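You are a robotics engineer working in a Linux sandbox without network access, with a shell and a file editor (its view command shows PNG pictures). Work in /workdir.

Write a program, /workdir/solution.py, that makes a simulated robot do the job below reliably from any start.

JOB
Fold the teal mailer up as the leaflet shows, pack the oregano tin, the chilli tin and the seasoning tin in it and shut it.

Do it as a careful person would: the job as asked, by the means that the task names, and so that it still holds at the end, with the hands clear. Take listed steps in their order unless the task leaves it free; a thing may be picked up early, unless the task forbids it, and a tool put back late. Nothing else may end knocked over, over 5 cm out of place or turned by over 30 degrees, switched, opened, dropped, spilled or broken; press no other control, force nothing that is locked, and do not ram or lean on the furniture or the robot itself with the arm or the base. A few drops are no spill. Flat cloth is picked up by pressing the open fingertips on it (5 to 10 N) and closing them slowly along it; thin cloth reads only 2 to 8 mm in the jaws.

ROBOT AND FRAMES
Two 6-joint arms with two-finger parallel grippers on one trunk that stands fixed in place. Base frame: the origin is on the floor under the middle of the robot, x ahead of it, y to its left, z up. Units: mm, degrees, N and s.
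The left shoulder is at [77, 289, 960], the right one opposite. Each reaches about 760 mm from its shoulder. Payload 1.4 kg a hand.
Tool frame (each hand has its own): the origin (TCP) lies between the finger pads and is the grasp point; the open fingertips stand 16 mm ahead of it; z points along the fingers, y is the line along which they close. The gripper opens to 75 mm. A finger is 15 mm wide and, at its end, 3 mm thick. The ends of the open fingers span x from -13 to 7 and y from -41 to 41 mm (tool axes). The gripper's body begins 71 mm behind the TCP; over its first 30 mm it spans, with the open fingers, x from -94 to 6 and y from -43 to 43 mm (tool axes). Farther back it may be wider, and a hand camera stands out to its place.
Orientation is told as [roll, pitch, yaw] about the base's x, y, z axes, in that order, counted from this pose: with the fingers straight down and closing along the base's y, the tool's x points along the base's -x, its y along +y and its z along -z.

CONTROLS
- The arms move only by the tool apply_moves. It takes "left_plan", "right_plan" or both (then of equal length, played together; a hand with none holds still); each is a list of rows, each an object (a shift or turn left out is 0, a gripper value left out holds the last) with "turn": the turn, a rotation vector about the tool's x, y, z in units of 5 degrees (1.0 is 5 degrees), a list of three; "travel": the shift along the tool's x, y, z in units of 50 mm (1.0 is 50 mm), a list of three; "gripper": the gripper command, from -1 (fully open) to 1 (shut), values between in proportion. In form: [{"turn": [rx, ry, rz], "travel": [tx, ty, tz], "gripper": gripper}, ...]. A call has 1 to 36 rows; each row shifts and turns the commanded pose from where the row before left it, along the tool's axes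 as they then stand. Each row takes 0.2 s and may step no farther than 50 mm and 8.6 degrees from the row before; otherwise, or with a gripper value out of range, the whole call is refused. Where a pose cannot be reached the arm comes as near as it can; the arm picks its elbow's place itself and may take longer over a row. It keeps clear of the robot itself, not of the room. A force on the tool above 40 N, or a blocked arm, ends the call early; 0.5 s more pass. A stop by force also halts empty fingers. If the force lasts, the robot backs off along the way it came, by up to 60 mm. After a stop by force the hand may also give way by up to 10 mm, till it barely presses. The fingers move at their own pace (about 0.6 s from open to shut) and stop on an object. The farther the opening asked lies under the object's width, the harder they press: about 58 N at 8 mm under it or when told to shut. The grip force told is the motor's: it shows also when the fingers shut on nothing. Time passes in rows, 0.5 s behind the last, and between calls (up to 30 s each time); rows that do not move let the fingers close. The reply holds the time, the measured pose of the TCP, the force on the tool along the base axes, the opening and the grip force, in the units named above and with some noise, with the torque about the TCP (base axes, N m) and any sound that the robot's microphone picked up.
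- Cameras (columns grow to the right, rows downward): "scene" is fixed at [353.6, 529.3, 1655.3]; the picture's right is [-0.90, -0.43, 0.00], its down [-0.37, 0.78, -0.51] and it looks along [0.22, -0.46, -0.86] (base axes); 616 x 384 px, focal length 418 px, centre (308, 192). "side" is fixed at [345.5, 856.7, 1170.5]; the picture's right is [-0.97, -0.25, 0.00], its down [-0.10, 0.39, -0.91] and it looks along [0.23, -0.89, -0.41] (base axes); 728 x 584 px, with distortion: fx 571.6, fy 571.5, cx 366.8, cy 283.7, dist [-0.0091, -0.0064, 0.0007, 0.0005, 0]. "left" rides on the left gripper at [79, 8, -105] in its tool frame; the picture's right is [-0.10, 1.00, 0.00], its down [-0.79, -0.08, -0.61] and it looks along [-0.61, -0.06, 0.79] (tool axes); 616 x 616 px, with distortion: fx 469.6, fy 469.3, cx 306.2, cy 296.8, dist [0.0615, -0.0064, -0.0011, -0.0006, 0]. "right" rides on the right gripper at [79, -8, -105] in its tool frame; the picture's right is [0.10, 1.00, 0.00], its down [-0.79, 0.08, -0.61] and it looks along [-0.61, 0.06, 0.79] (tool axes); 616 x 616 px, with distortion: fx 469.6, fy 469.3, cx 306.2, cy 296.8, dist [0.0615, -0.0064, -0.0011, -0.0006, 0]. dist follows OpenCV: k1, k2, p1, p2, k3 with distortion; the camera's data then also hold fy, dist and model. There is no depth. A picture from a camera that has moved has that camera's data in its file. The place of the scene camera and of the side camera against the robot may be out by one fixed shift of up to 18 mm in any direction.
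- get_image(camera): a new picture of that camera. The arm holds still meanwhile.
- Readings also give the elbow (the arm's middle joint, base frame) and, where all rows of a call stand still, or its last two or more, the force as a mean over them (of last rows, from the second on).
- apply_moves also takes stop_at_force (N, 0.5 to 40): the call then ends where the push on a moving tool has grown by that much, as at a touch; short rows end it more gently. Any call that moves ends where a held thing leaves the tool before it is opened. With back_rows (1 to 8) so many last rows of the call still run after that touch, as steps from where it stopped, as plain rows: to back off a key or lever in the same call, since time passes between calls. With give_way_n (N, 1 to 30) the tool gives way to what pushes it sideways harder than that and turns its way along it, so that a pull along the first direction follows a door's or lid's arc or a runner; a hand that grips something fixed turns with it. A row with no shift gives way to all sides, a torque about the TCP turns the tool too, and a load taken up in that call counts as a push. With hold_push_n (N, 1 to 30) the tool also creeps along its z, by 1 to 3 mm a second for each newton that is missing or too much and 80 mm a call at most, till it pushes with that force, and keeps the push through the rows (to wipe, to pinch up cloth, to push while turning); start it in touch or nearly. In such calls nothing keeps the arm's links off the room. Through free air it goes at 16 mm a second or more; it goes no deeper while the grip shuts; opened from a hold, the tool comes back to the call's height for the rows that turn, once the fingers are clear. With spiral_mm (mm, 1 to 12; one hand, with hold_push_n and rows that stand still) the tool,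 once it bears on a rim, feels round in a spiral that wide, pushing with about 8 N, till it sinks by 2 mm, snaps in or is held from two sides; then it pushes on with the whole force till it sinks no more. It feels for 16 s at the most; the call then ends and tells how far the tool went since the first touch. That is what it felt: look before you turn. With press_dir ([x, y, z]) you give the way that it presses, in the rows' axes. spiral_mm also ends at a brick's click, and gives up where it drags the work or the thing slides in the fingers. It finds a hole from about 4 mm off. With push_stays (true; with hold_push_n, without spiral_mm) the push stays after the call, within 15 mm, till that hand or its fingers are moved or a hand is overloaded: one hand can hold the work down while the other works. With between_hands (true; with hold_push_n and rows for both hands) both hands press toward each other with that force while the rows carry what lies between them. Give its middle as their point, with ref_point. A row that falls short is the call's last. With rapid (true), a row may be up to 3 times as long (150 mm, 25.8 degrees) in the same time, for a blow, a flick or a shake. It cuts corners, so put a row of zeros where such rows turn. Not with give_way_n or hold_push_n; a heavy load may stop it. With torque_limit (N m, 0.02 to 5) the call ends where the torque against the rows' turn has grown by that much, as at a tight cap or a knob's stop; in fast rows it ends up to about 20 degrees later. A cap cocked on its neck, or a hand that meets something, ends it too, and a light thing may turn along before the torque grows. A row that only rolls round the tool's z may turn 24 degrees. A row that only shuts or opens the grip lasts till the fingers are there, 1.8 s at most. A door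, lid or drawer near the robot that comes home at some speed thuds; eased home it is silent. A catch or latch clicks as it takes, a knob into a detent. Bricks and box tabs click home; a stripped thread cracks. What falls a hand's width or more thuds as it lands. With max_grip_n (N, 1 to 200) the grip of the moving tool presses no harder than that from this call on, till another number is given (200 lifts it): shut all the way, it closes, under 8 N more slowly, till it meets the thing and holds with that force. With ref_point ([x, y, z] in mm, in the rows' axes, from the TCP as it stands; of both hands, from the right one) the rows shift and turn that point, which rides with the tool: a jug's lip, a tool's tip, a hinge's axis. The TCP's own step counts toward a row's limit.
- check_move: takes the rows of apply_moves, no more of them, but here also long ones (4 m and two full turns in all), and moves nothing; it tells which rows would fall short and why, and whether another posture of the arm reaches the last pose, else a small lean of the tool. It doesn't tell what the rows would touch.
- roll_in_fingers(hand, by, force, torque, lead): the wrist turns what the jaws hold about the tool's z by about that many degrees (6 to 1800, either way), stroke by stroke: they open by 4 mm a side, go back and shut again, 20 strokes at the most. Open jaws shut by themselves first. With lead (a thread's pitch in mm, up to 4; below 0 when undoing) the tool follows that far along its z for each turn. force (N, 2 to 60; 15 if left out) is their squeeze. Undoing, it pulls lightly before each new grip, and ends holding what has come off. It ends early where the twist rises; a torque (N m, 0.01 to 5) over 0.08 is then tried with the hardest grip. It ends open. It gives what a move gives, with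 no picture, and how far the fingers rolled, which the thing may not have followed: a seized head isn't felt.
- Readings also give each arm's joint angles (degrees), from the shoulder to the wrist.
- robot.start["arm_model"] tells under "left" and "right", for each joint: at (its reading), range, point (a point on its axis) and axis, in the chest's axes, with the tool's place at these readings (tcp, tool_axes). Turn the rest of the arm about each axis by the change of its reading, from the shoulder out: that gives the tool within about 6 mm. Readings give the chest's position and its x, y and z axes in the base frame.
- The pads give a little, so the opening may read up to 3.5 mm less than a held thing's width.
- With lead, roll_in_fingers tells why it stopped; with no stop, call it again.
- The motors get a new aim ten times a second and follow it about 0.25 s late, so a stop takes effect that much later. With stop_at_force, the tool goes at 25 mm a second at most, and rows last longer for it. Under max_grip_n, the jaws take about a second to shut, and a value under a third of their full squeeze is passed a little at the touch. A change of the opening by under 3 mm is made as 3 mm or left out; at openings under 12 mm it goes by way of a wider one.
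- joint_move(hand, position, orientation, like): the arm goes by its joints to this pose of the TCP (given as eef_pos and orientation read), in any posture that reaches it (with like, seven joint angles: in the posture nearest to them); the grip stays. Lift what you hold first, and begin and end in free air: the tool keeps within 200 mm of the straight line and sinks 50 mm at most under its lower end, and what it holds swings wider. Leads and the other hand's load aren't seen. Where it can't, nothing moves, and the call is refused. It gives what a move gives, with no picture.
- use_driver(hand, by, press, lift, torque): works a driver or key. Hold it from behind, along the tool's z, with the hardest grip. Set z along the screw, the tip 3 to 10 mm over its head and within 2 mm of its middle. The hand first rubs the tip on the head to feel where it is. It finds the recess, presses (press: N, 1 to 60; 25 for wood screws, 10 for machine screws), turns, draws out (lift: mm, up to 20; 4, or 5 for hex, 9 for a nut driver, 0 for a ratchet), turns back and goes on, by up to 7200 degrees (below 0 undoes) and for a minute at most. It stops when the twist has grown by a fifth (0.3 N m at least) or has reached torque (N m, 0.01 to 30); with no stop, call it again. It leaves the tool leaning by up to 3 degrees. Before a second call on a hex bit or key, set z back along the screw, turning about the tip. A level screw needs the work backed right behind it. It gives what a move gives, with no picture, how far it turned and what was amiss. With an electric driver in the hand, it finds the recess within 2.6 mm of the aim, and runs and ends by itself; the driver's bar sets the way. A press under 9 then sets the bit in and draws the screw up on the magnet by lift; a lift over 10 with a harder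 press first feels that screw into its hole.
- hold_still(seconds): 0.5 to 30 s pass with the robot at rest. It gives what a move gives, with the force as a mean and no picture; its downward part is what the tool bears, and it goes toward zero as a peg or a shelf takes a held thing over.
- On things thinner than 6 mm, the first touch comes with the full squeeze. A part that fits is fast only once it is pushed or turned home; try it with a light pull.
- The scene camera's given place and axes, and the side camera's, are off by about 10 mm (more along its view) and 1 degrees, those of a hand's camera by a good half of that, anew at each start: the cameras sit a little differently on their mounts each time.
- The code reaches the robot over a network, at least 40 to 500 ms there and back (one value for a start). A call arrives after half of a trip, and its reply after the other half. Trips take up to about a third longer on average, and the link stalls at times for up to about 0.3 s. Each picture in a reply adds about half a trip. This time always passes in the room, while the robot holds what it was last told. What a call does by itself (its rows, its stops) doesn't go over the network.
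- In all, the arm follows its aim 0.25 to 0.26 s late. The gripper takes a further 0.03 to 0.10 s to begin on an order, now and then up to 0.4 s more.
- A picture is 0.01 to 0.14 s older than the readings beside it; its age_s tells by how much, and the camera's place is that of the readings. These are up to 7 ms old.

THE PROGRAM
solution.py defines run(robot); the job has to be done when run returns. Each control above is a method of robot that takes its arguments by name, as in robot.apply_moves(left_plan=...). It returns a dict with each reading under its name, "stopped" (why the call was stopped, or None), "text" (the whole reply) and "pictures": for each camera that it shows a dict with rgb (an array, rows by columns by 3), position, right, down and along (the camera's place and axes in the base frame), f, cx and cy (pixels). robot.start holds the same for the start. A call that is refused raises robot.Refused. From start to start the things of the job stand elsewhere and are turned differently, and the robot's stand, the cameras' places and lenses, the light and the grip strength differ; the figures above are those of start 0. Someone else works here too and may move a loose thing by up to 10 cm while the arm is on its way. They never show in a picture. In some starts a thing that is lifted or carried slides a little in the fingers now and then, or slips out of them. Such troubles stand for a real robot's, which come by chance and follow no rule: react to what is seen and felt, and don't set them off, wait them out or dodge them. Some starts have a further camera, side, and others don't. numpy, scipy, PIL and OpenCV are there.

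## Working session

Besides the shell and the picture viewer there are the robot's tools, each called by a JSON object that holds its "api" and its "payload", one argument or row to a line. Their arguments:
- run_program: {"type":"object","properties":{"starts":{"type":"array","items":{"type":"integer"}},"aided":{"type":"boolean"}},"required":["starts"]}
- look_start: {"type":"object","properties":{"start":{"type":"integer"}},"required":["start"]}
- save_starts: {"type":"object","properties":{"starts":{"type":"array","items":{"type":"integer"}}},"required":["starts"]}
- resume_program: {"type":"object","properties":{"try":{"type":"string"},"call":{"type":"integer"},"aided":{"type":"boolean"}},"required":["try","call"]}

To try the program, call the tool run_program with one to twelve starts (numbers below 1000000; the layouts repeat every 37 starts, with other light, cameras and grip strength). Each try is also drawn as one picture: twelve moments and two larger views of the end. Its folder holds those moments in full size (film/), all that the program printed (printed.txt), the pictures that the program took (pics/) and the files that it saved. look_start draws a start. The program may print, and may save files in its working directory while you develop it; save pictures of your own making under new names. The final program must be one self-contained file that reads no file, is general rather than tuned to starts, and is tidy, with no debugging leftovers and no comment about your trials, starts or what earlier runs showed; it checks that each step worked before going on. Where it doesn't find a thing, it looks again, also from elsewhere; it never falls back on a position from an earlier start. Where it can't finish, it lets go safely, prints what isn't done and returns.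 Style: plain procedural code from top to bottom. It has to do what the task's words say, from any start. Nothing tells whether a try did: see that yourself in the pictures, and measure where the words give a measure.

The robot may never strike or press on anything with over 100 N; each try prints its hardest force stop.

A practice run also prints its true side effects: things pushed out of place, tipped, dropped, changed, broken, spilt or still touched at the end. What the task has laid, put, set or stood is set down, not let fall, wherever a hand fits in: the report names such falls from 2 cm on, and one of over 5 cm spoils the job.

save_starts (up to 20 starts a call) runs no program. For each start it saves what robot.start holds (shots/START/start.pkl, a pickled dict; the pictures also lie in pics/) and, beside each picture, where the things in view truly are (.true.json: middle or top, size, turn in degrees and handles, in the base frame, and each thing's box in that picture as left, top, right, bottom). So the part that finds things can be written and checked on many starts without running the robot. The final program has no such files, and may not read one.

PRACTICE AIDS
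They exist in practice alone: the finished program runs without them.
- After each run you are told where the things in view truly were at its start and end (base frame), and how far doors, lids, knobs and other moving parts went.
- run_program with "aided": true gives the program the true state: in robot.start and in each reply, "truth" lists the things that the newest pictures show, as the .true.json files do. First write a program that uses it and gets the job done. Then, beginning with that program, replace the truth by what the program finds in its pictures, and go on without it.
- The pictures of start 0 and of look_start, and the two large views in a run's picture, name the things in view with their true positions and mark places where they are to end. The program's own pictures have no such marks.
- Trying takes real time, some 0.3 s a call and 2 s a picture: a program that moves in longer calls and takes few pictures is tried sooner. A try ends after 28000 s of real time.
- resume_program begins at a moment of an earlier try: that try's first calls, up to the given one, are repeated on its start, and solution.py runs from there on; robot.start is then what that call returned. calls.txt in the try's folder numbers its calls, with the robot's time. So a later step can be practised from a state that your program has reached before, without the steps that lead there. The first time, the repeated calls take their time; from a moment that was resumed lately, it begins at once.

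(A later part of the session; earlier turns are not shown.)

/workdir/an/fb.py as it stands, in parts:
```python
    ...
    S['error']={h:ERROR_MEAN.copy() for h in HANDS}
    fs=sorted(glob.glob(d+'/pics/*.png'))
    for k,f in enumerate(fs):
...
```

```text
truly, parts that move: teal mailer right outer wall turns from 90 (shut) to 0 (open) degrees: -0 at the start, -0 to 90.4 on the way, 89.6 at the end; teal mailer back wall turns from 90 (shut) to 0 (open) degrees: -0 at the start, -0 to 144.8 on the way, 91.1 at the end; teal mailer right back ear turns from 90 (shut) to 0 (open) degrees: 0 at the start, -23.4 to 139.1 on the way, 89.5 at the end; teal mailer front wall turns from 90 (shut) to 0 (open) degrees: 0 at the start, 0 to 144.4 on the way, 89.3 at the end; teal mailer right wall top turns from 90 (shut) to 0 (open) degrees: 0 at the start, 0 to 96.9 on the way, 85.8 at the end; teal mailer right front ear turns from 90 (shut) to 0 (open) degrees: -0 at the start, -22.4 to 150.5 on the way, 89.5 at the end; teal mailer right inner wall turns from 90 (shut) to 0 (open) degrees: 0 at the start, 0 to 100.5 on the way, 93.5 at the end; teal mailer lid turns from 90 (shut) to 0 (open) degrees: -0 at the start, -30.8 to 91.2 on the way, 91.2 at the end
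The mailer is folded, packed and shut.

start 241: the program ran to its end; ended at 1667 s after 627 calls; force stops 0; side effects: none; picture: runs/090_start241/film.png
truly, at the start (base frame, mm): teal mailer middle [375.0, 60.0, 741.0], turned -120.0 degrees; oregano tin middle [396.0, -201.0, 753.0], turned -126.0 degrees; teal mailer inside top [379.0, 58.0, 743.0], turned -120.0 degrees; chilli tin middle [453.0, -254.0, 753.0], turned -143.0 degrees; seasoning tin middle [511.0, -306.0, 753.0], turned -129.0 degrees; teal mailer front wall middle [298.0, 106.0, 741.0], turned to 0.0 degrees (shut 90.0, open 0.0); teal mailer right front ear middle [237.0, 1.0, 741.0], turned to -0.0 degrees (shut 90.0, open 0.0); teal mailer right outer wall middle [309.0, -52.0, 741.0], turned to -0.0 degrees (shut 90.0, open 0.0); teal mailer right wall top middle [292.0, -82.0, 741.0], turned to 0.0 degrees (shut 90.0, open 0.0); teal mailer left front ear middle [360.0, 210.0, 741.0], turned to -0.0 degrees (shut 90.0, open 0.0); teal mailer right inner wall middle [274.0, -112.0, 741.0], turned to 0.0 degrees (shut 90.0, open 0.0); teal mailer back wall middle [453.0, 14.0, 741.0], turned to -0.0 degrees (shut 90.0, open 0.0); teal mailer left outer wall middle [441.0, 172.0, 741.0], turned to -0.0 degrees (shut 90.0, open 0.0); teal mailer right back ear middle [391.0, -90.0, 741.0], turned to 0.0 degrees (shut 90.0, open 0.0); teal mailer left wall top middle [459.0, 202.0, 741.0], turned to 0.0 degrees (shut 90.0, open 0.0); teal mailer left back ear middle [514.0, 119.0, 741.0], turned to 0.0 degrees (shut 90.0, open 0.0)
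truly, at the end (base frame, mm): teal mailer middle [394.0, 119.0, 741.0], turned -77.0 degrees; oregano tin middle [394.0, 170.0, 752.0], turned -130.0 degrees; teal mailer inside top [398.0, 120.0, 743.0], turned -77.0 degrees; chilli tin middle [421.0, 74.0, 752.0], turned -131.0 degrees; seasoning tin middle [380.0, 113.0, 752.0], turned -114.0 degrees; narrow packing tray middle [453.0, -254.0, 745.0], turned -133.0 degrees; teal mailer left wall top middle [372.0, 212.0, 805.0], turned to 85.7 degrees (shut 90.0, open 0.0); teal mailer left outer wall middle [371.0, 215.0, 773.0], turned to 89.6 degrees (shut 90.0, open 0.0); teal mailer left front ear middle [340.0, 204.0, 772.0], turned to 89.5 degrees (shut 90.0, open 0.0); teal mailer left inner wall middle [373.0, 208.0, 774.0], turned to 93.6 degrees (shut 90.0, open 0.0); teal mailer left back ear middle [403.0, 219.0, 771.0], turned to 89.5 degrees (shut 90.0, open 0.0); teal mailer left lid wing middle [375.0, 204.0, 779.0], turned to 89.1 degrees (shut 90.0, open 0.0); letter p block middle [532.0, 683.0, 753.0], turned -98.0 degrees; letter r block middle [594.0, 655.0, 753.0], turned -176.0 degrees; letter z block middle [532.0, 747.0, 753.0], turned -170.0 degrees; teal mailer lid middle [394.0, 119.0, 802.0], turned to 91.3 degrees (shut 90.0, open 0.0)
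truly, parts that move: teal mailer front wall turns from 90 (shut) to 0 (open) degrees: 0 at the start, 0 to 146.7 on the way, 89.3 at the end; teal mailer right front ear turns from 90 (shut) to 0 (open) degrees: -0 at the start, -27.9 to 148.4 on the way, 89.5 at the end; teal mailer right outer wall turns from 90 (shut) to 0 (open) degrees: -0 at the start, -0 to 90.4 on the way, 89.6 at the end; teal mailer right wall top turns from 90 (shut) to 0 (open) degrees: 0 at the start, 0 to 98.4 on the way, 84.9 at the end; teal mailer left front ear turns from 90 (shut) to 0 (open) degrees: -0 at the start, -27.9 to 160.6 on the way, 89.5 at the end; teal mailer right inner wall turns from 90 (shut) to 0 (open) degrees: 0 at the start, 0 to 110.6 on the way, 94.4 at the end; teal mailer back wall turns from 90 (shut) to 0 (open) degrees: -0 at the start, -0 to 145.5 on the way, 91.1 at the end; teal mailer left outer wall turns from 90 (shut) to 0 (open) degrees: -0 at the start, -0 to 90.4 on the way, 89.6 at the end
The mailer is folded, packed and shut.

start 242: the program ran to its end; ended at 1865 s after 650 calls; force stops 0; side effects: none; picture: runs/090_start242/film.png
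truly, at the start (base frame, mm): teal mailer middle [327.0, 234.0, 741.0], turned -112.0 degrees; oregano tin middle [565.0, -231.0, 753.0], turned 38.0 degrees; teal mailer inside top [331.0, 233.0, 743.0], turned -112.0 degrees; chilli tin middle [525.0, -164.0, 753.0], turned 21.0 degrees; seasoning tin middle [485.0, -97.0, 753.0], turned 35.0 degrees; teal mailer right outer wall middle [278.0, 114.0, 741.0], turned to -0.0 degrees (shut 90.0, open 0.0); teal mailer right wall top middle [264.0, 81.0, 741.0], turned to 0.0 degrees (shut 90.0, open 0.0); teal mailer right back ear middle [364.0, 88.0, 741.0], turned to 0.0 degrees (shut 90.0, open 0.0); teal mailer front wall middle [243.0, 268.0, 741.0], turned to 0.0 degrees (shut 90.0, open 0.0); teal mailer right inner wall middle [251.0, 50.0, 741.0], turned to 0.0 degrees (shut 90.0, open 0.0); teal mailer back wall middle [411.0, 200.0, 741.0], turned to -0.0 degrees (shut 90.0, open 0.0); teal mailer right lid wing middle [452.0, 64.0, 741.0], turned to 0.0 degrees (shut 90.0, open 0.0); teal mailer lid middle [493.0, 166.0, 741.0], turned to -0.0 degrees (shut 90.0, open 0.0); teal mailer left outer wall middle [376.0, 354.0, 741.0], turned to -0.0 degrees (shut 90.0, open 0.0); teal mailer left front ear middle [290.0, 380.0, 741.0], turned to -0.0 degrees (shut 90.0, open 0.0); teal mailer left back ear middle [455.0, 312.0, 741.0], turned to 0.0 degrees (shut 90.0, open 0.0)
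truly, at the end (base frame, mm): teal mailer middle [394.0, 101.0, 741.0], turned -67.0 degrees; oregano tin middle [392.0, 151.0, 752.0], turned 58.0 degrees; teal mailer inside top [398.0, 102.0, 743.0], turned -67.0 degrees; chilli tin middle [429.0, 68.0, 752.0], turned 27.0 degrees; seasoning tin middle [379.0, 95.0, 752.0], turned 35.0 degrees; teal mailer left wall top middle [356.0, 188.0, 805.0], turned to 87.7 degrees (shut 90.0, open 0.0); teal mailer left back ear middle [386.0, 201.0, 771.0], turned to 89.5 degrees (shut 90.0, open 0.0); teal mailer left outer wall middle [355.0, 191.0, 773.0], turned to 89.6 degrees (shut 90.0, open 0.0); teal mailer left inner wall middle [358.0, 185.0, 774.0], turned to 91.6 degrees (shut 90.0, open 0.0); teal mailer left lid wing middle [360.0, 181.0, 779.0], turned to 89.7 degrees (shut 90.0, open 0.0); teal mailer left front ear middle [326.0, 175.0, 772.0], turned to 89.5 degrees (shut 90.0, open 0.0); narrow packing tray middle [525.0, -164.0, 745.0], turned 31.0 degrees; teal mailer lid middle [394.0, 101.0, 802.0], turned to 91.2 degrees (shut 90.0, open 0.0); letter p block middle [532.0, 783.0, 753.0], turned -98.0 degrees; teal mailer back wall middle [448.0, 124.0, 773.0], turned to 91.1 degrees (shut 90.0, open 0.0); teal mailer tuck flap middle [342.0, 79.0, 772.0], turned to 88.3 degrees (shut 90.0, open 0.0)
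truly, parts that move: teal mailer right outer wall turns from 90 (shut) to 0 (open) degrees: -0 at the start, -0 to 90.4 on the way, 89.6 at the end; teal mailer right wall top turns from 90 (shut) to 0 (open) degrees: 0 at the start, -0.4 to 99 on the way, 88.1 at the end; teal mailer right back ear turns from 90 (shut) to 0 (open) degrees: 0 at the start, -27 to 146.3 on the way, 89.5 at the end; teal mailer front wall turns from 90 (shut) to 0 (open) degrees: 0 at the start, 0 to 144.5 on the way, 89.3 at the end; teal mailer right inner wall turns from 90 (shut) to 0 (open) degrees: 0 at the start, -0.3 to 111.2 on the way, 91.2 at the end; teal mailer back wall turns from 90 (shut) to 0 (open) degrees: -0 at the start, -0 to 146 on the way, 91.1 at the end; teal mailer right lid wing turns from 90 (shut) to 0 (open) degrees: 0 at the start, 0 to 151.9 on the way, 90 at the end; teal mailer lid turns from 90 (shut) to 0 (open) degrees: -0 at the start, -36.2 to 91.2 on the way, 91.2 at the end
The mailer is folded, packed and shut.

start 243: the program ran to its end; ended at 1607 s after 666 calls; force stops 0; side effects: none; picture: runs/090_start243/film.png
truly, at the start (base frame, mm): teal mailer middle [364.0, 181.0, 741.0], turned -133.0 degrees; oregano tin middle [305.0, -105.0, 753.0], turned -105.0 degrees; teal mailer inside top [367.0, 178.0, 743.0], turned -133.0 degrees; chilli tin middle [377.0, -135.0, 753.0], turned -122.0 degrees; seasoning tin middle [449.0, -165.0, 753.0], turned -108.0 degrees; teal mailer right outer wall middle [275.0, 86.0, 741.0], turned to -0.0 degrees (shut 90.0, open 0.0); narrow packing tray middle [377.0, -135.0, 745.0], turned -112.0 degrees; teal mailer right wall top middle [251.0, 61.0, 741.0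], turned to 0.0 degrees (shut 90.0, open 0.0); teal mailer right front ear middle [216.0, 153.0, 741.0], turned to -0.0 degrees (shut 90.0, open 0.0); teal mailer front wall middle [298.0, 243.0, 741.0], turned to 0.0 degrees (shut 90.0, open 0.0); teal mailer right back ear middle [346.0, 32.0, 741.0], turned to 0.0 degrees (shut 90.0, open 0.0); teal mailer back wall middle [430.0, 119.0, 741.0], turned to -0.0 degrees (shut 90.0, open 0.0); teal mailer right inner wall middle [228.0, 36.0, 741.0], turned to 0.0 degrees (shut 90.0, open 0.0); teal mailer right lid wing middle [420.0, -23.0, 741.0], turned to 0.0 degrees (shut 90.0, open 0.0); teal mailer left outer wall middle [453.0, 276.0, 741.0], turned to -0.0 degrees (shut 90.0, open 0.0); teal mailer lid middle [495.0, 58.0, 741.0], turned to -0.0 degrees (shut 90.0, open 0.0)
truly, at the end (base frame, mm): teal mailer middle [397.0, 82.0, 741.0], turned -73.0 degrees; oregano tin middle [399.0, 133.0, 752.0], turned -153.0 degrees; teal mailer inside top [401.0, 83.0, 743.0], turned -73.0 degrees; chilli tin middle [424.0, 41.0, 752.0], turned -151.0 degrees; seasoning tin middle [377.0, 73.0, 752.0], turned -109.0 degrees; teal mailer left wall top middle [369.0, 173.0, 805.0], turned to 83.7 degrees (shut 90.0, open 0.0); narrow packing tray middle [377.0, -134.0, 745.0], turned -113.0 degrees; teal mailer left outer wall middle [368.0, 176.0, 773.0], turned to 89.6 degrees (shut 90.0, open 0.0); teal mailer left back ear middle [399.0, 182.0, 771.0], turned to 89.5 degrees (shut 90.0, open 0.0); teal mailer left inner wall middle [370.0, 169.0, 774.0], turned to 95.6 degrees (shut 90.0, open 0.0); teal mailer left lid wing middle [372.0, 165.0, 779.0], turned to 89.3 degrees (shut 90.0, open 0.0); teal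 mailer left front ear middle [337.0, 163.0, 772.0], turned to 89.5 degrees (shut 90.0, open 0.0); letter p block middle [482.0, 783.0, 753.0], turned -98.0 degrees; letter r block middle [544.0, 755.0, 753.0], turned -176.0 degrees; teal mailer lid middle [397.0, 82.0, 802.0], turned to 91.1 degrees (shut 90.0, open 0.0); teal mailer right front ear middle [394.0, -19.0, 772.0], turned to 89.5 degrees (shut 90.0, open 0.0)
truly, parts that move: teal mailer right outer wall turns from 90 (shut) to 0 (open) degrees: -0 at the start, -0 to 90.4 on the way, 89.6 at the end; teal mailer right wall top turns from 90 (shut) to 0 (open) degrees: 0 at the start, 0 to 95.3 on the way, 86.4 at the end; teal mailer right front ear turns from 90 (shut) to 0 (open) degrees: -0 at the start, -28.3 to 148 on the way, 89.5 at the end; teal mailer front wall turns from 90 (shut) to 0 (open) degrees: 0 at the start, 0 to 147.1 on the way, 89.2 at the end; teal mailer right back ear turns from 90 (shut) to 0 (open) degrees: 0 at the start, -19.5 to 149.2 on the way, 89.5 at the end; teal mailer back wall turns from 90 (shut) to 0 (open) degrees: -0 at the start, -0 to 143.4 on the way, 91.2 at the end; teal mailer right inner wall turns from 90 (shut) to 0 (open) degrees: 0 at the start, 0 to 103.5 on the way, 92.9 at the end; teal mailer right lid wing turns from 90 (shut) to 0 (open) degrees: 0 at the start, 0 to 152.7 on the way, 89.1 at the end
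The mailer is folded, packed and shut.

start 245: the program ran to its end; ended at 1676 s after 671 calls; force stops 0; side effects: none; picture: runs/090_start245/film.png
truly, at the start (base frame, mm): teal mailer middle [388.0, 127.0, 741.0], turned 172.0 degrees; oregano tin middle [502.0, -242.0, 753.0], turned 178.0 degrees; teal mailer inside top [387.0, 123.0, 743.0], turned 172.0 degrees; chilli tin middle [490.0, -319.0, 753.0], turned 161.0 degrees; seasoning tin middle [477.0, -396.0, 753.0], turned 175.0 degrees; teal mailer right back ear middle [256.0, 55.0, 741.0], turned to 0.0 degrees (shut 90.0, open 0.0); teal mailer right lid wing middle [254.0, -36.0, 741.0], turned to 0.0 degrees (shut 90.0, open 0.0); teal mailer back wall middle [376.0, 38.0, 741.0], turned to -0.0 degrees (shut 90.0, open 0.0); teal mailer right outer wall middle [259.0, 145.0, 741.0], turned to -0.0 degrees (shut 90.0, open 0.0); teal mailer right wall top middle [224.0, 150.0, 741.0], turned to -0.0 degrees (shut 90.0, open 0.0); narrow packing tray middle [490.0, -319.0, 745.0], turned 171.0 degrees; teal mailer lid middle [364.0, -50.0, 741.0], turned to -0.0 degrees (shut 90.0, open 0.0); teal mailer right inner wall middle [191.0, 154.0, 741.0], turned to -0.0 degrees (shut 90.0, open 0.0); teal mailer tuck flap middle [352.0, -135.0, 741.0], turned to -0.0 degrees (shut 90.0, open 0.0); teal mailer right front ear middle [280.0, 232.0, 741.0], turned to -0.0 degrees (shut 90.0, open 0.0); teal mailer front wall middle [400.0, 217.0, 741.0], turned to 0.0 degrees (shut 90.0, open 0.0)
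truly, at the end (base frame, mm): teal mailer middle [395.0, 72.0, 741.0], turned -68.0 degrees; oregano tin middle [391.0, 119.0, 752.0], turned -168.0 degrees; teal mailer inside top [399.0, 74.0, 743.0], turned -68.0 degrees; chilli tin middle [425.0, 36.0, 752.0], turned -176.0 degrees; seasoning tin middle [379.0, 61.0, 752.0], turned -150.0 degrees; narrow packing tray middle [490.0, -319.0, 745.0], turned 171.0 degrees; teal mailer left wall top middle [359.0, 160.0, 805.0], turned to 81.1 degrees (shut 90.0, open 0.0); teal mailer left back ear middle [388.0, 172.0, 771.0], turned to 89.5 degrees (shut 90.0, open 0.0); teal mailer left outer wall middle [357.0, 163.0, 773.0], turned to 89.6 degrees (shut 90.0, open 0.0); teal mailer left inner wall middle [360.0, 156.0, 775.0], turned to 98.2 degrees (shut 90.0, open 0.0); teal mailer left lid wing middle [362.0, 153.0, 779.0], turned to 89.1 degrees (shut 90.0, open 0.0); teal mailer left front ear middle [328.0, 147.0, 772.0], turned to 89.5 degrees (shut 90.0, open 0.0); teal mailer right front ear middle [401.0, -29.0, 772.0], turned to 89.5 degrees (shut 90.0, open 0.0); second letter tray middle [625.0, 665.0, 745.0], turned -90.0 degrees; teal mailer right wall top middle [431.0, -16.0, 805.0], turned to 82.9 degrees (shut 90.0, open 0.0); teal mailer lid middle [395.0, 72.0, 802.0], turned to 91.2 degrees (shut 90.0, open 0.0)
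truly, parts that move: teal mailer right back ear turns from 90 (shut) to 0 (open) degrees: 0 at the start, -31.9 to 143.9 on the way, 89.5 at the end; teal mailer right lid wing turns from 90 (shut) to 0 (open) degrees: 0 at the start, 0 to 151.1 on the way, 89.1 at the end; teal mailer back wall turns from 90 (shut) to 0 (open) degrees: -0 at the start, -0 to 147.9 on the way, 91.1 at the end; teal mailer right outer wall turns from 90 (shut) to 0 (open) degrees: -0 at the start, -0 to 90.4 on the way, 89.6 at the end; teal mailer right wall top turns from 90 (shut) to 0 (open) degrees: -0 at the start, -0.2 to 99.3 on the way, 82.9 at the end; teal mailer lid turns from 90 (shut) to 0 (open) degrees: -0 at the start, -38.7 to 91.2 on the way, 91.2 at the end; teal mailer right inner wall turns from 90 (shut) to 0 (open) degrees: -0 at the start, -0.1 to 99.5 on the way, 96.4 at the end; teal mailer tuck flap turns from 90 (shut) to 0 (open) degrees: -0 at the start, -4.4 to 115.7 on the way, 88.4 at the end
The mailer is folded, packed and shut.

start 246: the program ran to its end; ended at 1503 s after 639 calls; force stops 0; side effects: none; picture: runs/090_start246/film.png
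truly, at the start (base frame, mm): teal mailer middle [409.0, 164.0, 741.0], turned -90.0 degrees; oregano tin middle [675.0, -79.0, 753.0], turned 114.0 degrees; teal mailer inside top [413.0, 164.0, 743.0], turned -90.0 degrees; chilli tin middle [600.0, -101.0, 753.0], turned 97.0 degrees; seasoning tin middle [525.0, -123.0, 753.0], turned 111.0 degrees; teal mailer right inner wall middle [410.0, -35.0, 741.0], turned to 0.0 degrees (shut 90.0, open 0.0); teal mailer right wall top middle [410.0, -1.0, 741.0], turned to 0.0 degrees (shut 90.0, open 0.0); teal mailer right front ear middle [321.0, 42.0, 741.0], turned to -0.0 degrees (shut 90.0, open 0.0); teal mailer front wall middle [319.0, 164.0, 741.0], turned to 0.0 degrees (shut 90.0, open 0.0); teal mailer right outer wall middle [410.0, 34.0, 741.0], turned to -0.0 degrees (shut 90.0, open 0.0); teal mailer left front ear middle [320.0, 285.0, 741.0], turned to -0.0 degrees (shut 90.0, open 0.0); teal mailer left outer wall middle [409.0, 294.0, 741.0], turned to -0.0 degrees (shut 90.0, open 0.0); teal mailer right back ear middle [499.0, 43.0, 741.0], turned to 0.0 degrees (shut 90.0, open 0.0); teal mailer left wall top middle [409.0, 329.0, 741.0], turned to 0.0 degrees (shut 90.0, open 0.0); teal mailer back wall middle [500.0, 164.0, 741.0], turned to -0.0 degrees (shut 90.0, open 0.0); teal mailer left inner wall middle [408.0, 363.0, 741.0], turned to 0.0 degrees (shut 90.0, open 0.0)
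truly, at the end (base frame, mm): teal mailer middle [394.0, 66.0, 741.0], turned -74.0 degrees; oregano tin middle [395.0, 112.0, 752.0], turned 117.0 degrees; teal mailer inside top [398.0, 67.0, 743.0], turned -74.0 degrees; chilli tin middle [418.0, 25.0, 752.0], turned 96.0 degrees; seasoning tin middle [374.0, 60.0, 752.0], turned 109.0 degrees; teal mailer left wall top middle [368.0, 158.0, 805.0], turned to 82.0 degrees (shut 90.0, open 0.0); teal mailer left outer wall middle [367.0, 161.0, 773.0], turned to 89.6 degrees (shut 90.0, open 0.0); teal mailer left back ear middle [399.0, 166.0, 771.0], turned to 89.5 degrees (shut 90.0, open 0.0); teal mailer left inner wall middle [369.0, 154.0, 774.0], turned to 97.3 degrees (shut 90.0, open 0.0); teal mailer left front ear middle [336.0, 148.0, 772.0], turned to 89.5 degrees (shut 90.0, open 0.0); teal mailer left lid wing middle [371.0, 150.0, 779.0], turned to 90.7 degrees (shut 90.0, open 0.0); teal mailer right front ear middle [389.0, -34.0, 772.0], turned to 89.5 degrees (shut 90.0, open 0.0); teal mailer right wall top middle [420.0, -25.0, 805.0], turned to 80.4 degrees (shut 90.0, open 0.0); teal mailer right outer wall middle [421.0, -29.0, 773.0], turned to 89.6 degrees (shut 90.0, open 0.0); teal mailer right inner wall middle [419.0, -22.0, 775.0], turned to 98.9 degrees (shut 90.0, open 0.0); teal mailer right lid wing middle [419.0, -18.0, 779.0], turned to 89.1 degrees (shut 90.0, open 0.0)
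truly, parts that move: teal mailer right inner wall turns from 90 (shut) to 0 (open) degrees: 0 at the start, 0 to 111.4 on the way, 98.9 at the end; teal mailer right wall top turns from 90 (shut) to 0 (open) degrees: 0 at the start, 0 to 95.9 on the way, 80.4 at the end; teal mailer right front ear turns from 90 (shut) to 0 (open) degrees: -0 at the start, -27.9 to 150.9 on the way, 89.5 at the end; teal mailer front wall turns from 90 (shut) to 0 (open) degrees: 0 at the start, 0 to 146.8 on the way, 89.2 at the end; teal mailer right outer wall turns from 90 (shut) to 0 (open) degrees: -0 at the start, -0 to 90.4 on the way, 89.6 at the end; teal mailer left front ear turns from 90 (shut) to 0 (open) degrees: -0 at the start, -27.9 to 156.9 on the way, 89.5 at the end; teal mailer left outer wall turns from 90 (shut) to 0 (open) degrees: -0 at the start, -0 to 90.5 on the way, 89.6 at the end; teal mailer right back ear turns from 90 (shut) to 0 (open) degrees: 0 at the start, -24.6 to 143.1 on the way, 89.5 at the end
The mailer is folded, packed and shut.

start 247: the program ran to its end; ended at 1609 s after 641 calls; force stops 0; side effects: none; picture: runs/090_start247/film.png
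truly, at the start (base frame, mm): teal mailer middle [407.0, 233.0, 741.0], turned -32.0 degrees; oregano tin middle [590.0, -89.0, 753.0], turned 170.0 degrees; teal mailer inside top [409.0, 237.0, 743.0], turned -32.0 degrees; chilli tin middle [567.0, -164.0, 753.0], turned 153.0 degrees; seasoning tin middle [544.0, -238.0, 753.0], turned 167.0 degrees; teal mailer front wall middle [358.0, 157.0, 741.0], turned to 0.0 degrees (shut 90.0, open 0.0); teal mailer left front ear middle [256.0, 223.0, 741.0], turned to -0.0 degrees (shut 90.0, open 0.0); teal mailer right front ear middle [461.0, 93.0, 741.0], turned to -0.0 degrees (shut 90.0, open 0.0); teal mailer left outer wall middle [297.0, 303.0, 741.0], turned to -0.0 degrees (shut 90.0, open 0.0); teal mailer left wall top middle [267.0, 321.0, 741.0], turned to -0.0 degrees (shut 90.0, open 0.0); teal mailer right outer wall middle [516.0, 164.0, 741.0], turned to -0.0 degrees (shut 90.0, open 0.0); teal mailer left inner wall middle [238.0, 340.0, 741.0], turned to -0.0 degrees (shut 90.0, open 0.0); teal mailer back wall middle [455.0, 310.0, 741.0], turned to -0.0 degrees (shut 90.0, open 0.0); teal mailer left back ear middle [352.0, 373.0, 741.0], turned to 0.0 degrees (shut 90.0, open 0.0); teal mailer right wall top middle [546.0, 145.0, 741.0], turned to 0.0 degrees (shut 90.0, open 0.0); teal mailer right inner wall middle [575.0, 127.0, 741.0], turned to 0.0 degrees (shut 90.0, open 0.0)
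truly, at the end (base frame, mm): teal mailer middle [393.0, 80.0, 741.0], turned -73.0 degrees; oregano tin middle [398.0, 128.0, 752.0], turned 157.0 degrees; teal mailer inside top [397.0, 81.0, 743.0], turned -73.0 degrees; chilli tin middle [425.0, 45.0, 752.0], turned 151.0 degrees; seasoning tin middle [374.0, 75.0, 752.0], turned 179.0 degrees; teal mailer left wall top middle [365.0, 171.0, 805.0], turned to 87.3 degrees (shut 90.0, open 0.0); teal mailer left outer wall middle [364.0, 174.0, 773.0], turned to 89.6 degrees (shut 90.0, open 0.0); teal mailer left back ear middle [396.0, 181.0, 771.0], turned to 89.5 degrees (shut 90.0, open 0.0); teal mailer left inner wall middle [367.0, 168.0, 774.0], turned to 92.1 degrees (shut 90.0, open 0.0); teal mailer left lid wing middle [368.0, 164.0, 779.0], turned to 89.1 degrees (shut 90.0, open 0.0); teal mailer left front ear middle [334.0, 161.0, 772.0], turned to 89.5 degrees (shut 90.0, open 0.0); narrow packing tray middle [567.0, -164.0, 745.0], turned 163.0 degrees; letter p block middle [582.0, 733.0, 753.0], turned -98.0 degrees; teal mailer right front ear middle [390.0, -20.0, 772.0], turned to 89.5 degrees (shut 90.0, open 0.0); teal mailer right wall top middle [421.0, -11.0, 805.0], turned to 86.6 degrees (shut 90.0, open 0.0); teal mailer lid middle [394.0, 80.0, 802.0], turned to 91.2 degrees (shut 90.0, open 0.0)
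truly, parts that move: teal mailer front wall turns from 90 (shut) to 0 (open) degrees: 0 at the start, 0 to 145.2 on the way, 89.2 at the end; teal mailer left front ear turns from 90 (shut) to 0 (open) degrees: -0 at the start, -24.5 to 157.7 on the way, 89.5 at the end; teal mailer right front ear turns from 90 (shut) to 0 (open) degrees: -0 at the start, -24.5 to 146.8 on the way, 89.5 at the end; teal mailer left outer wall turns from 90 (shut) to 0 (open) degrees: -0 at the start, -0 to 90.4 on the way, 89.6 at the end; teal mailer left wall top turns from 90 (shut) to 0 (open) degrees: -0 at the start, -0 to 99.6 on the way, 87.3 at the end; teal mailer right outer wall turns from 90 (shut) to 0 (open) degrees: -0 at the start, -0 to 90.4 on the way, 89.6 at the end; teal mailer left inner wall turns from 90 (shut) to 0 (open) degrees: -0 at the start, -0 to 111.5 on the way, 92.1 at the end; teal mailer back wall turns from 90 (shut) to 0 (open) degrees: -0 at the start, -0 to 144 on the way, 91.1 at the end
The mailer is folded, packed and shut.

start 269: the program ran to its end; ended at 1747 s after 699 calls; force stops 0; side effects: none; picture: runs/090_start269/film.png
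truly, at the start (base frame, mm): teal mailer middle [346.0, 259.0, 741.0], turned -97.0 degrees; oregano tin middle [500.0, -63.0, 753.0], turned 108.0 degrees; teal mailer inside top [350.0, 259.0, 743.0], turned -97.0 degrees; chilli tin middle [423.0, -78.0, 753.0], turned 91.0 degrees; seasoning tin middle [346.0, -92.0, 753.0], turned 105.0 degrees; teal mailer right outer wall middle [330.0, 130.0, 741.0], turned to -0.0 degrees (shut 90.0, open 0.0); teal mailer front wall middle [257.0, 270.0, 741.0], turned to -0.0 degrees (shut 90.0, open 0.0); teal mailer back wall middle [436.0, 248.0, 741.0], turned to -0.0 degrees (shut 90.0, open 0.0); teal mailer right front ear middle [243.0, 150.0, 741.0], turned to -0.0 degrees (shut 90.0, open 0.0); teal mailer right wall top middle [326.0, 95.0, 741.0], turned to 0.0 degrees (shut 90.0, open 0.0); teal mailer right back ear middle [420.0, 128.0, 741.0], turned to 0.0 degrees (shut 90.0, open 0.0); teal mailer right inner wall middle [322.0, 61.0, 741.0], turned to 0.0 degrees (shut 90.0, open 0.0); teal mailer left outer wall middle [362.0, 388.0, 741.0], turned to -0.0 degrees (shut 90.0, open 0.0); teal mailer lid middle [525.0, 237.0, 741.0], turned to -0.0 degrees (shut 90.0, open 0.0); teal mailer right lid wing middle [512.0, 127.0, 741.0], turned to 0.0 degrees (shut 90.0, open 0.0); teal mailer left front ear middle [273.0, 390.0, 741.0], turned to -0.0 degrees (shut 90.0, open 0.0)
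truly, at the end (base frame, mm): teal mailer middle [419.0, 118.0, 741.0], turned -75.0 degrees; oregano tin middle [420.0, 171.0, 752.0], turned 93.0 degrees; teal mailer inside top [423.0, 119.0, 743.0], turned -75.0 degrees; chilli tin middle [446.0, 79.0, 752.0], turned 75.0 degrees; seasoning tin middle [402.0, 115.0, 752.0], turned 78.0 degrees; teal mailer left wall top middle [395.0, 210.0, 805.0], turned to 82.5 degrees (shut 90.0, open 0.0); teal mailer left outer wall middle [394.0, 213.0, 773.0], turned to 89.6 degrees (shut 90.0, open 0.0); teal mailer left front ear middle [363.0, 201.0, 772.0], turned to 89.5 degrees (shut 90.0, open 0.0); teal mailer left inner wall middle [396.0, 206.0, 774.0], turned to 96.8 degrees (shut 90.0, open 0.0); teal mailer left back ear middle [426.0, 218.0, 771.0], turned to 89.5 degrees (shut 90.0, open 0.0); teal mailer left lid wing middle [398.0, 202.0, 779.0], turned to 90.6 degrees (shut 90.0, open 0.0); teal mailer lid middle [420.0, 118.0, 802.0], turned to 91.3 degrees (shut 90.0, open 0.0); narrow packing tray middle [423.0, -78.0, 745.0], turned 101.0 degrees; teal mailer front wall middle [362.0, 103.0, 773.0], turned to 89.3 degrees (shut 90.0, open 0.0); teal mailer tuck flap middle [365.0, 103.0, 772.0], turned to 88.2 degrees (shut 90.0, open 0.0); teal mailer back wall middle [476.0, 133.0, 773.0], turned to 91.0 degrees (shut 90.0, open 0.0)
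truly, parts that move: teal mailer right outer wall turns from 90 (shut) to 0 (open) degrees: -0 at the start, -0 to 90.4 on the way, 89.6 at the end; teal mailer front wall turns from 90 (shut) to 0 (open) degrees: -0 at the start, -0 to 147.1 on the way, 89.3 at the end; teal mailer back wall turns from 90 (shut) to 0 (open) degrees: -0 at the start, -0 to 145.6 on the way, 91 at the end; teal mailer right front ear turns from 90 (shut) to 0 (open) degrees: -0 at the start, -28.1 to 152 on the way, 89.5 at the end; teal mailer right wall top turns from 90 (shut) to 0 (open) degrees: 0 at the start, 0 to 98.8 on the way, 85.9 at the end; teal mailer right back ear turns from 90 (shut) to 0 (open) degrees: 0 at the start, -25.6 to 147.3 on the way, 89.5 at the end; teal mailer right inner wall turns from 90 (shut) to 0 (open) degrees: 0 at the start, 0 to 110.7 on the way, 93.4 at the end; teal mailer left outer wall turns from 90 (shut) to 0 (open) degrees: -0 at the start, -0 to 90.4 on the way, 89.6 at the end
The mailer is folded, packed and shut.
```

```bash
cd /workdir; cmp solution.py runs/090_start269/solution.py && echo same; cat runs/090_*/printed.txt | sort | uniq -c; grep -n -i -E "truth|DBG|LOG\(|open\(|pickle|imwrite|trial|start [0-9]|debug" solution.py; grep -n "print(" solution.py; grep -n "^ *#" solution.py | grep -v -- "-----"; python3 - <<'EOF'
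import glob,cv2,numpy as np,ast,re
s=open('solution.py').read()
print('unused',[n.name for n in ast.parse(s).body if isinstance(n,ast.FunctionDef) and len(re.findall(r'\b%s\b'%n.name,s))<2])
ims=[]
for d in sorted(glob.glob('runs/090_*')):
    p=sorted(glob.glob(d+'/pics/*.png'))[-2]
    im=cv2.resize(cv2.imread(p),(360,360),interpolation=cv2.INTER_AREA)[:250]; cv2.putText(im,d[-3:],(5,25),0,.9,(0,255,255),2)
    ims.append(np.vstack([im,cv2.resize(cv2.imread(d+'/film.png')[400:600,960:1280],(360,225))]))
cv2.imwrite('view/ends.png',np.vstack([np.hstack(ims[:5]),np.hstack(ims[5:])]))
EOF
```

```text
same
     10 The mailer is folded, packed and shut.
968:            tints.append(laid(np.log(rgb[..., ::2] / rgb[..., 1:2])))
2175:            print('Setback in %s: %s.' % (STEPS[done][0], trouble))
2179:        print('Not done: %s.' % ', '.join(what for what, _ in STEPS[done:]))
2181:        print('The mailer is folded, packed and shut.')
99:# What may be off in an arm: its joints' zeros, gains and sag, its foot's shift and tilt, its camera's shift and tilt.
186:# name: (parent, a point of the crease, crease axis, outline), in the flat blank's own frame
473:# name: (hue, its spread, saturation)
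496:# Points of a hand, in the tool's frame: camera, gripper body and wrist.
499:# A finger's rim as x, thickness and z; and balls round the gripper's body, its motor and its camera as x, y, z and radius.
692:# How far the mailer's place and turn may be off after it was pushed about.
1544:# The hand's rake, slew and slant at -10, 40, 90 and 150 degrees of an ear, when it is upright and when it lies low.
unused []
```

View /workdir/view/ends.png

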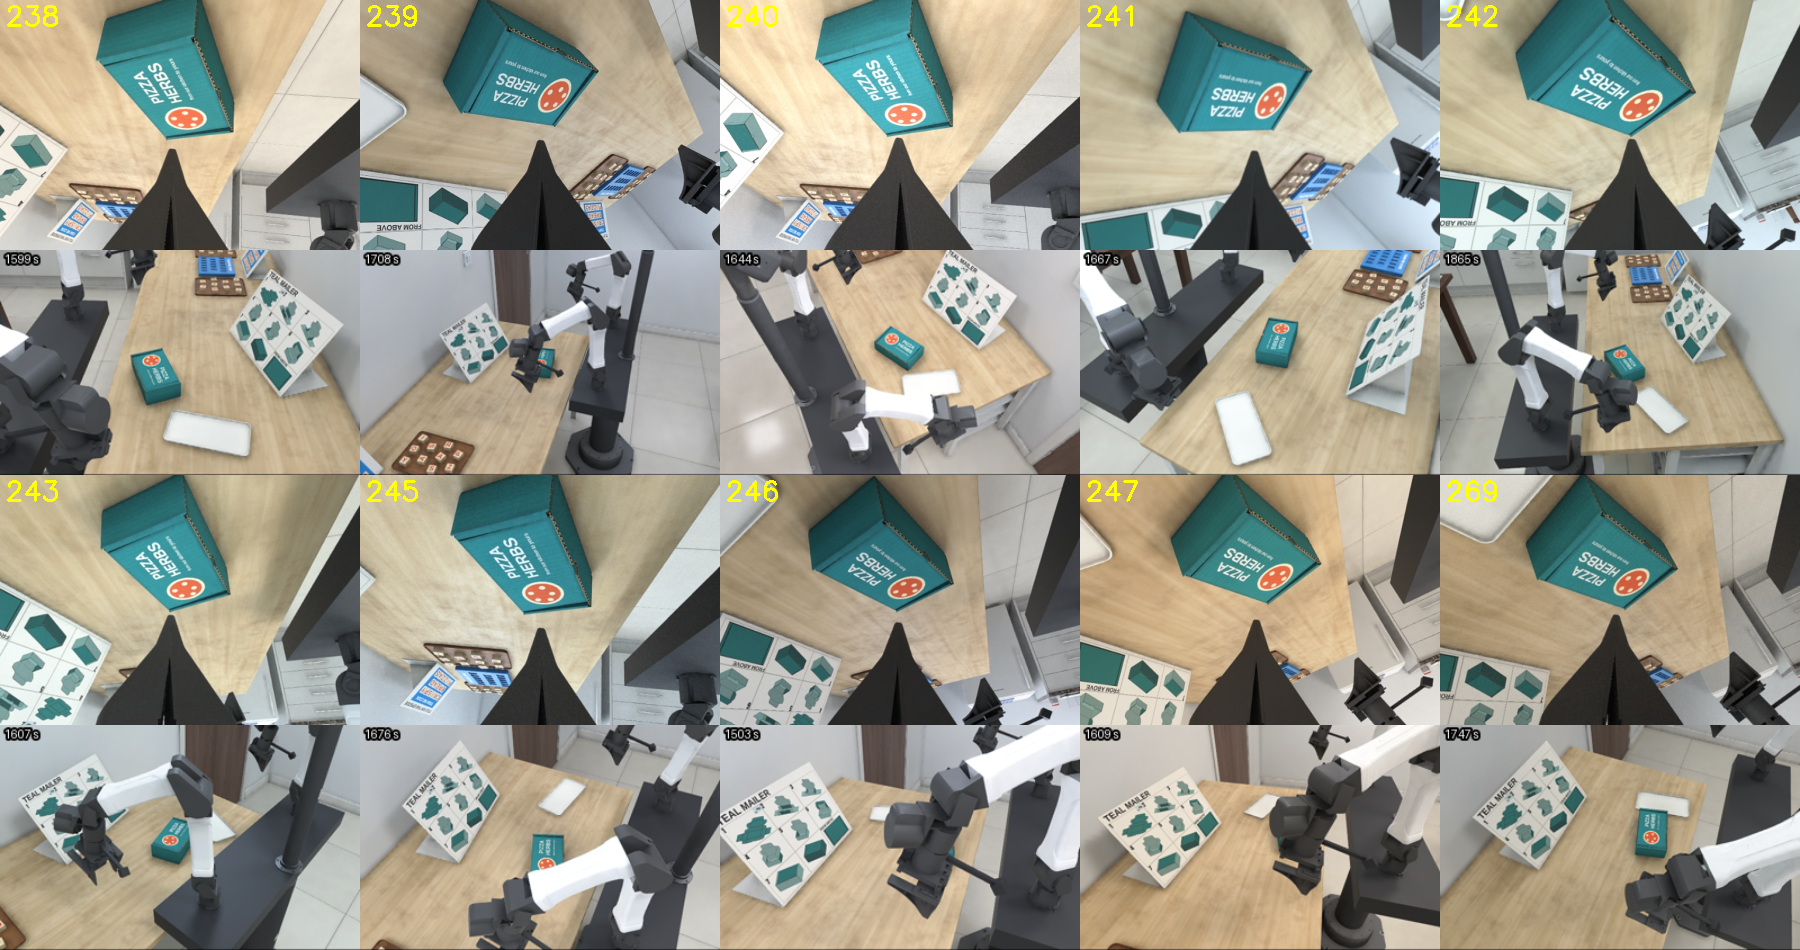

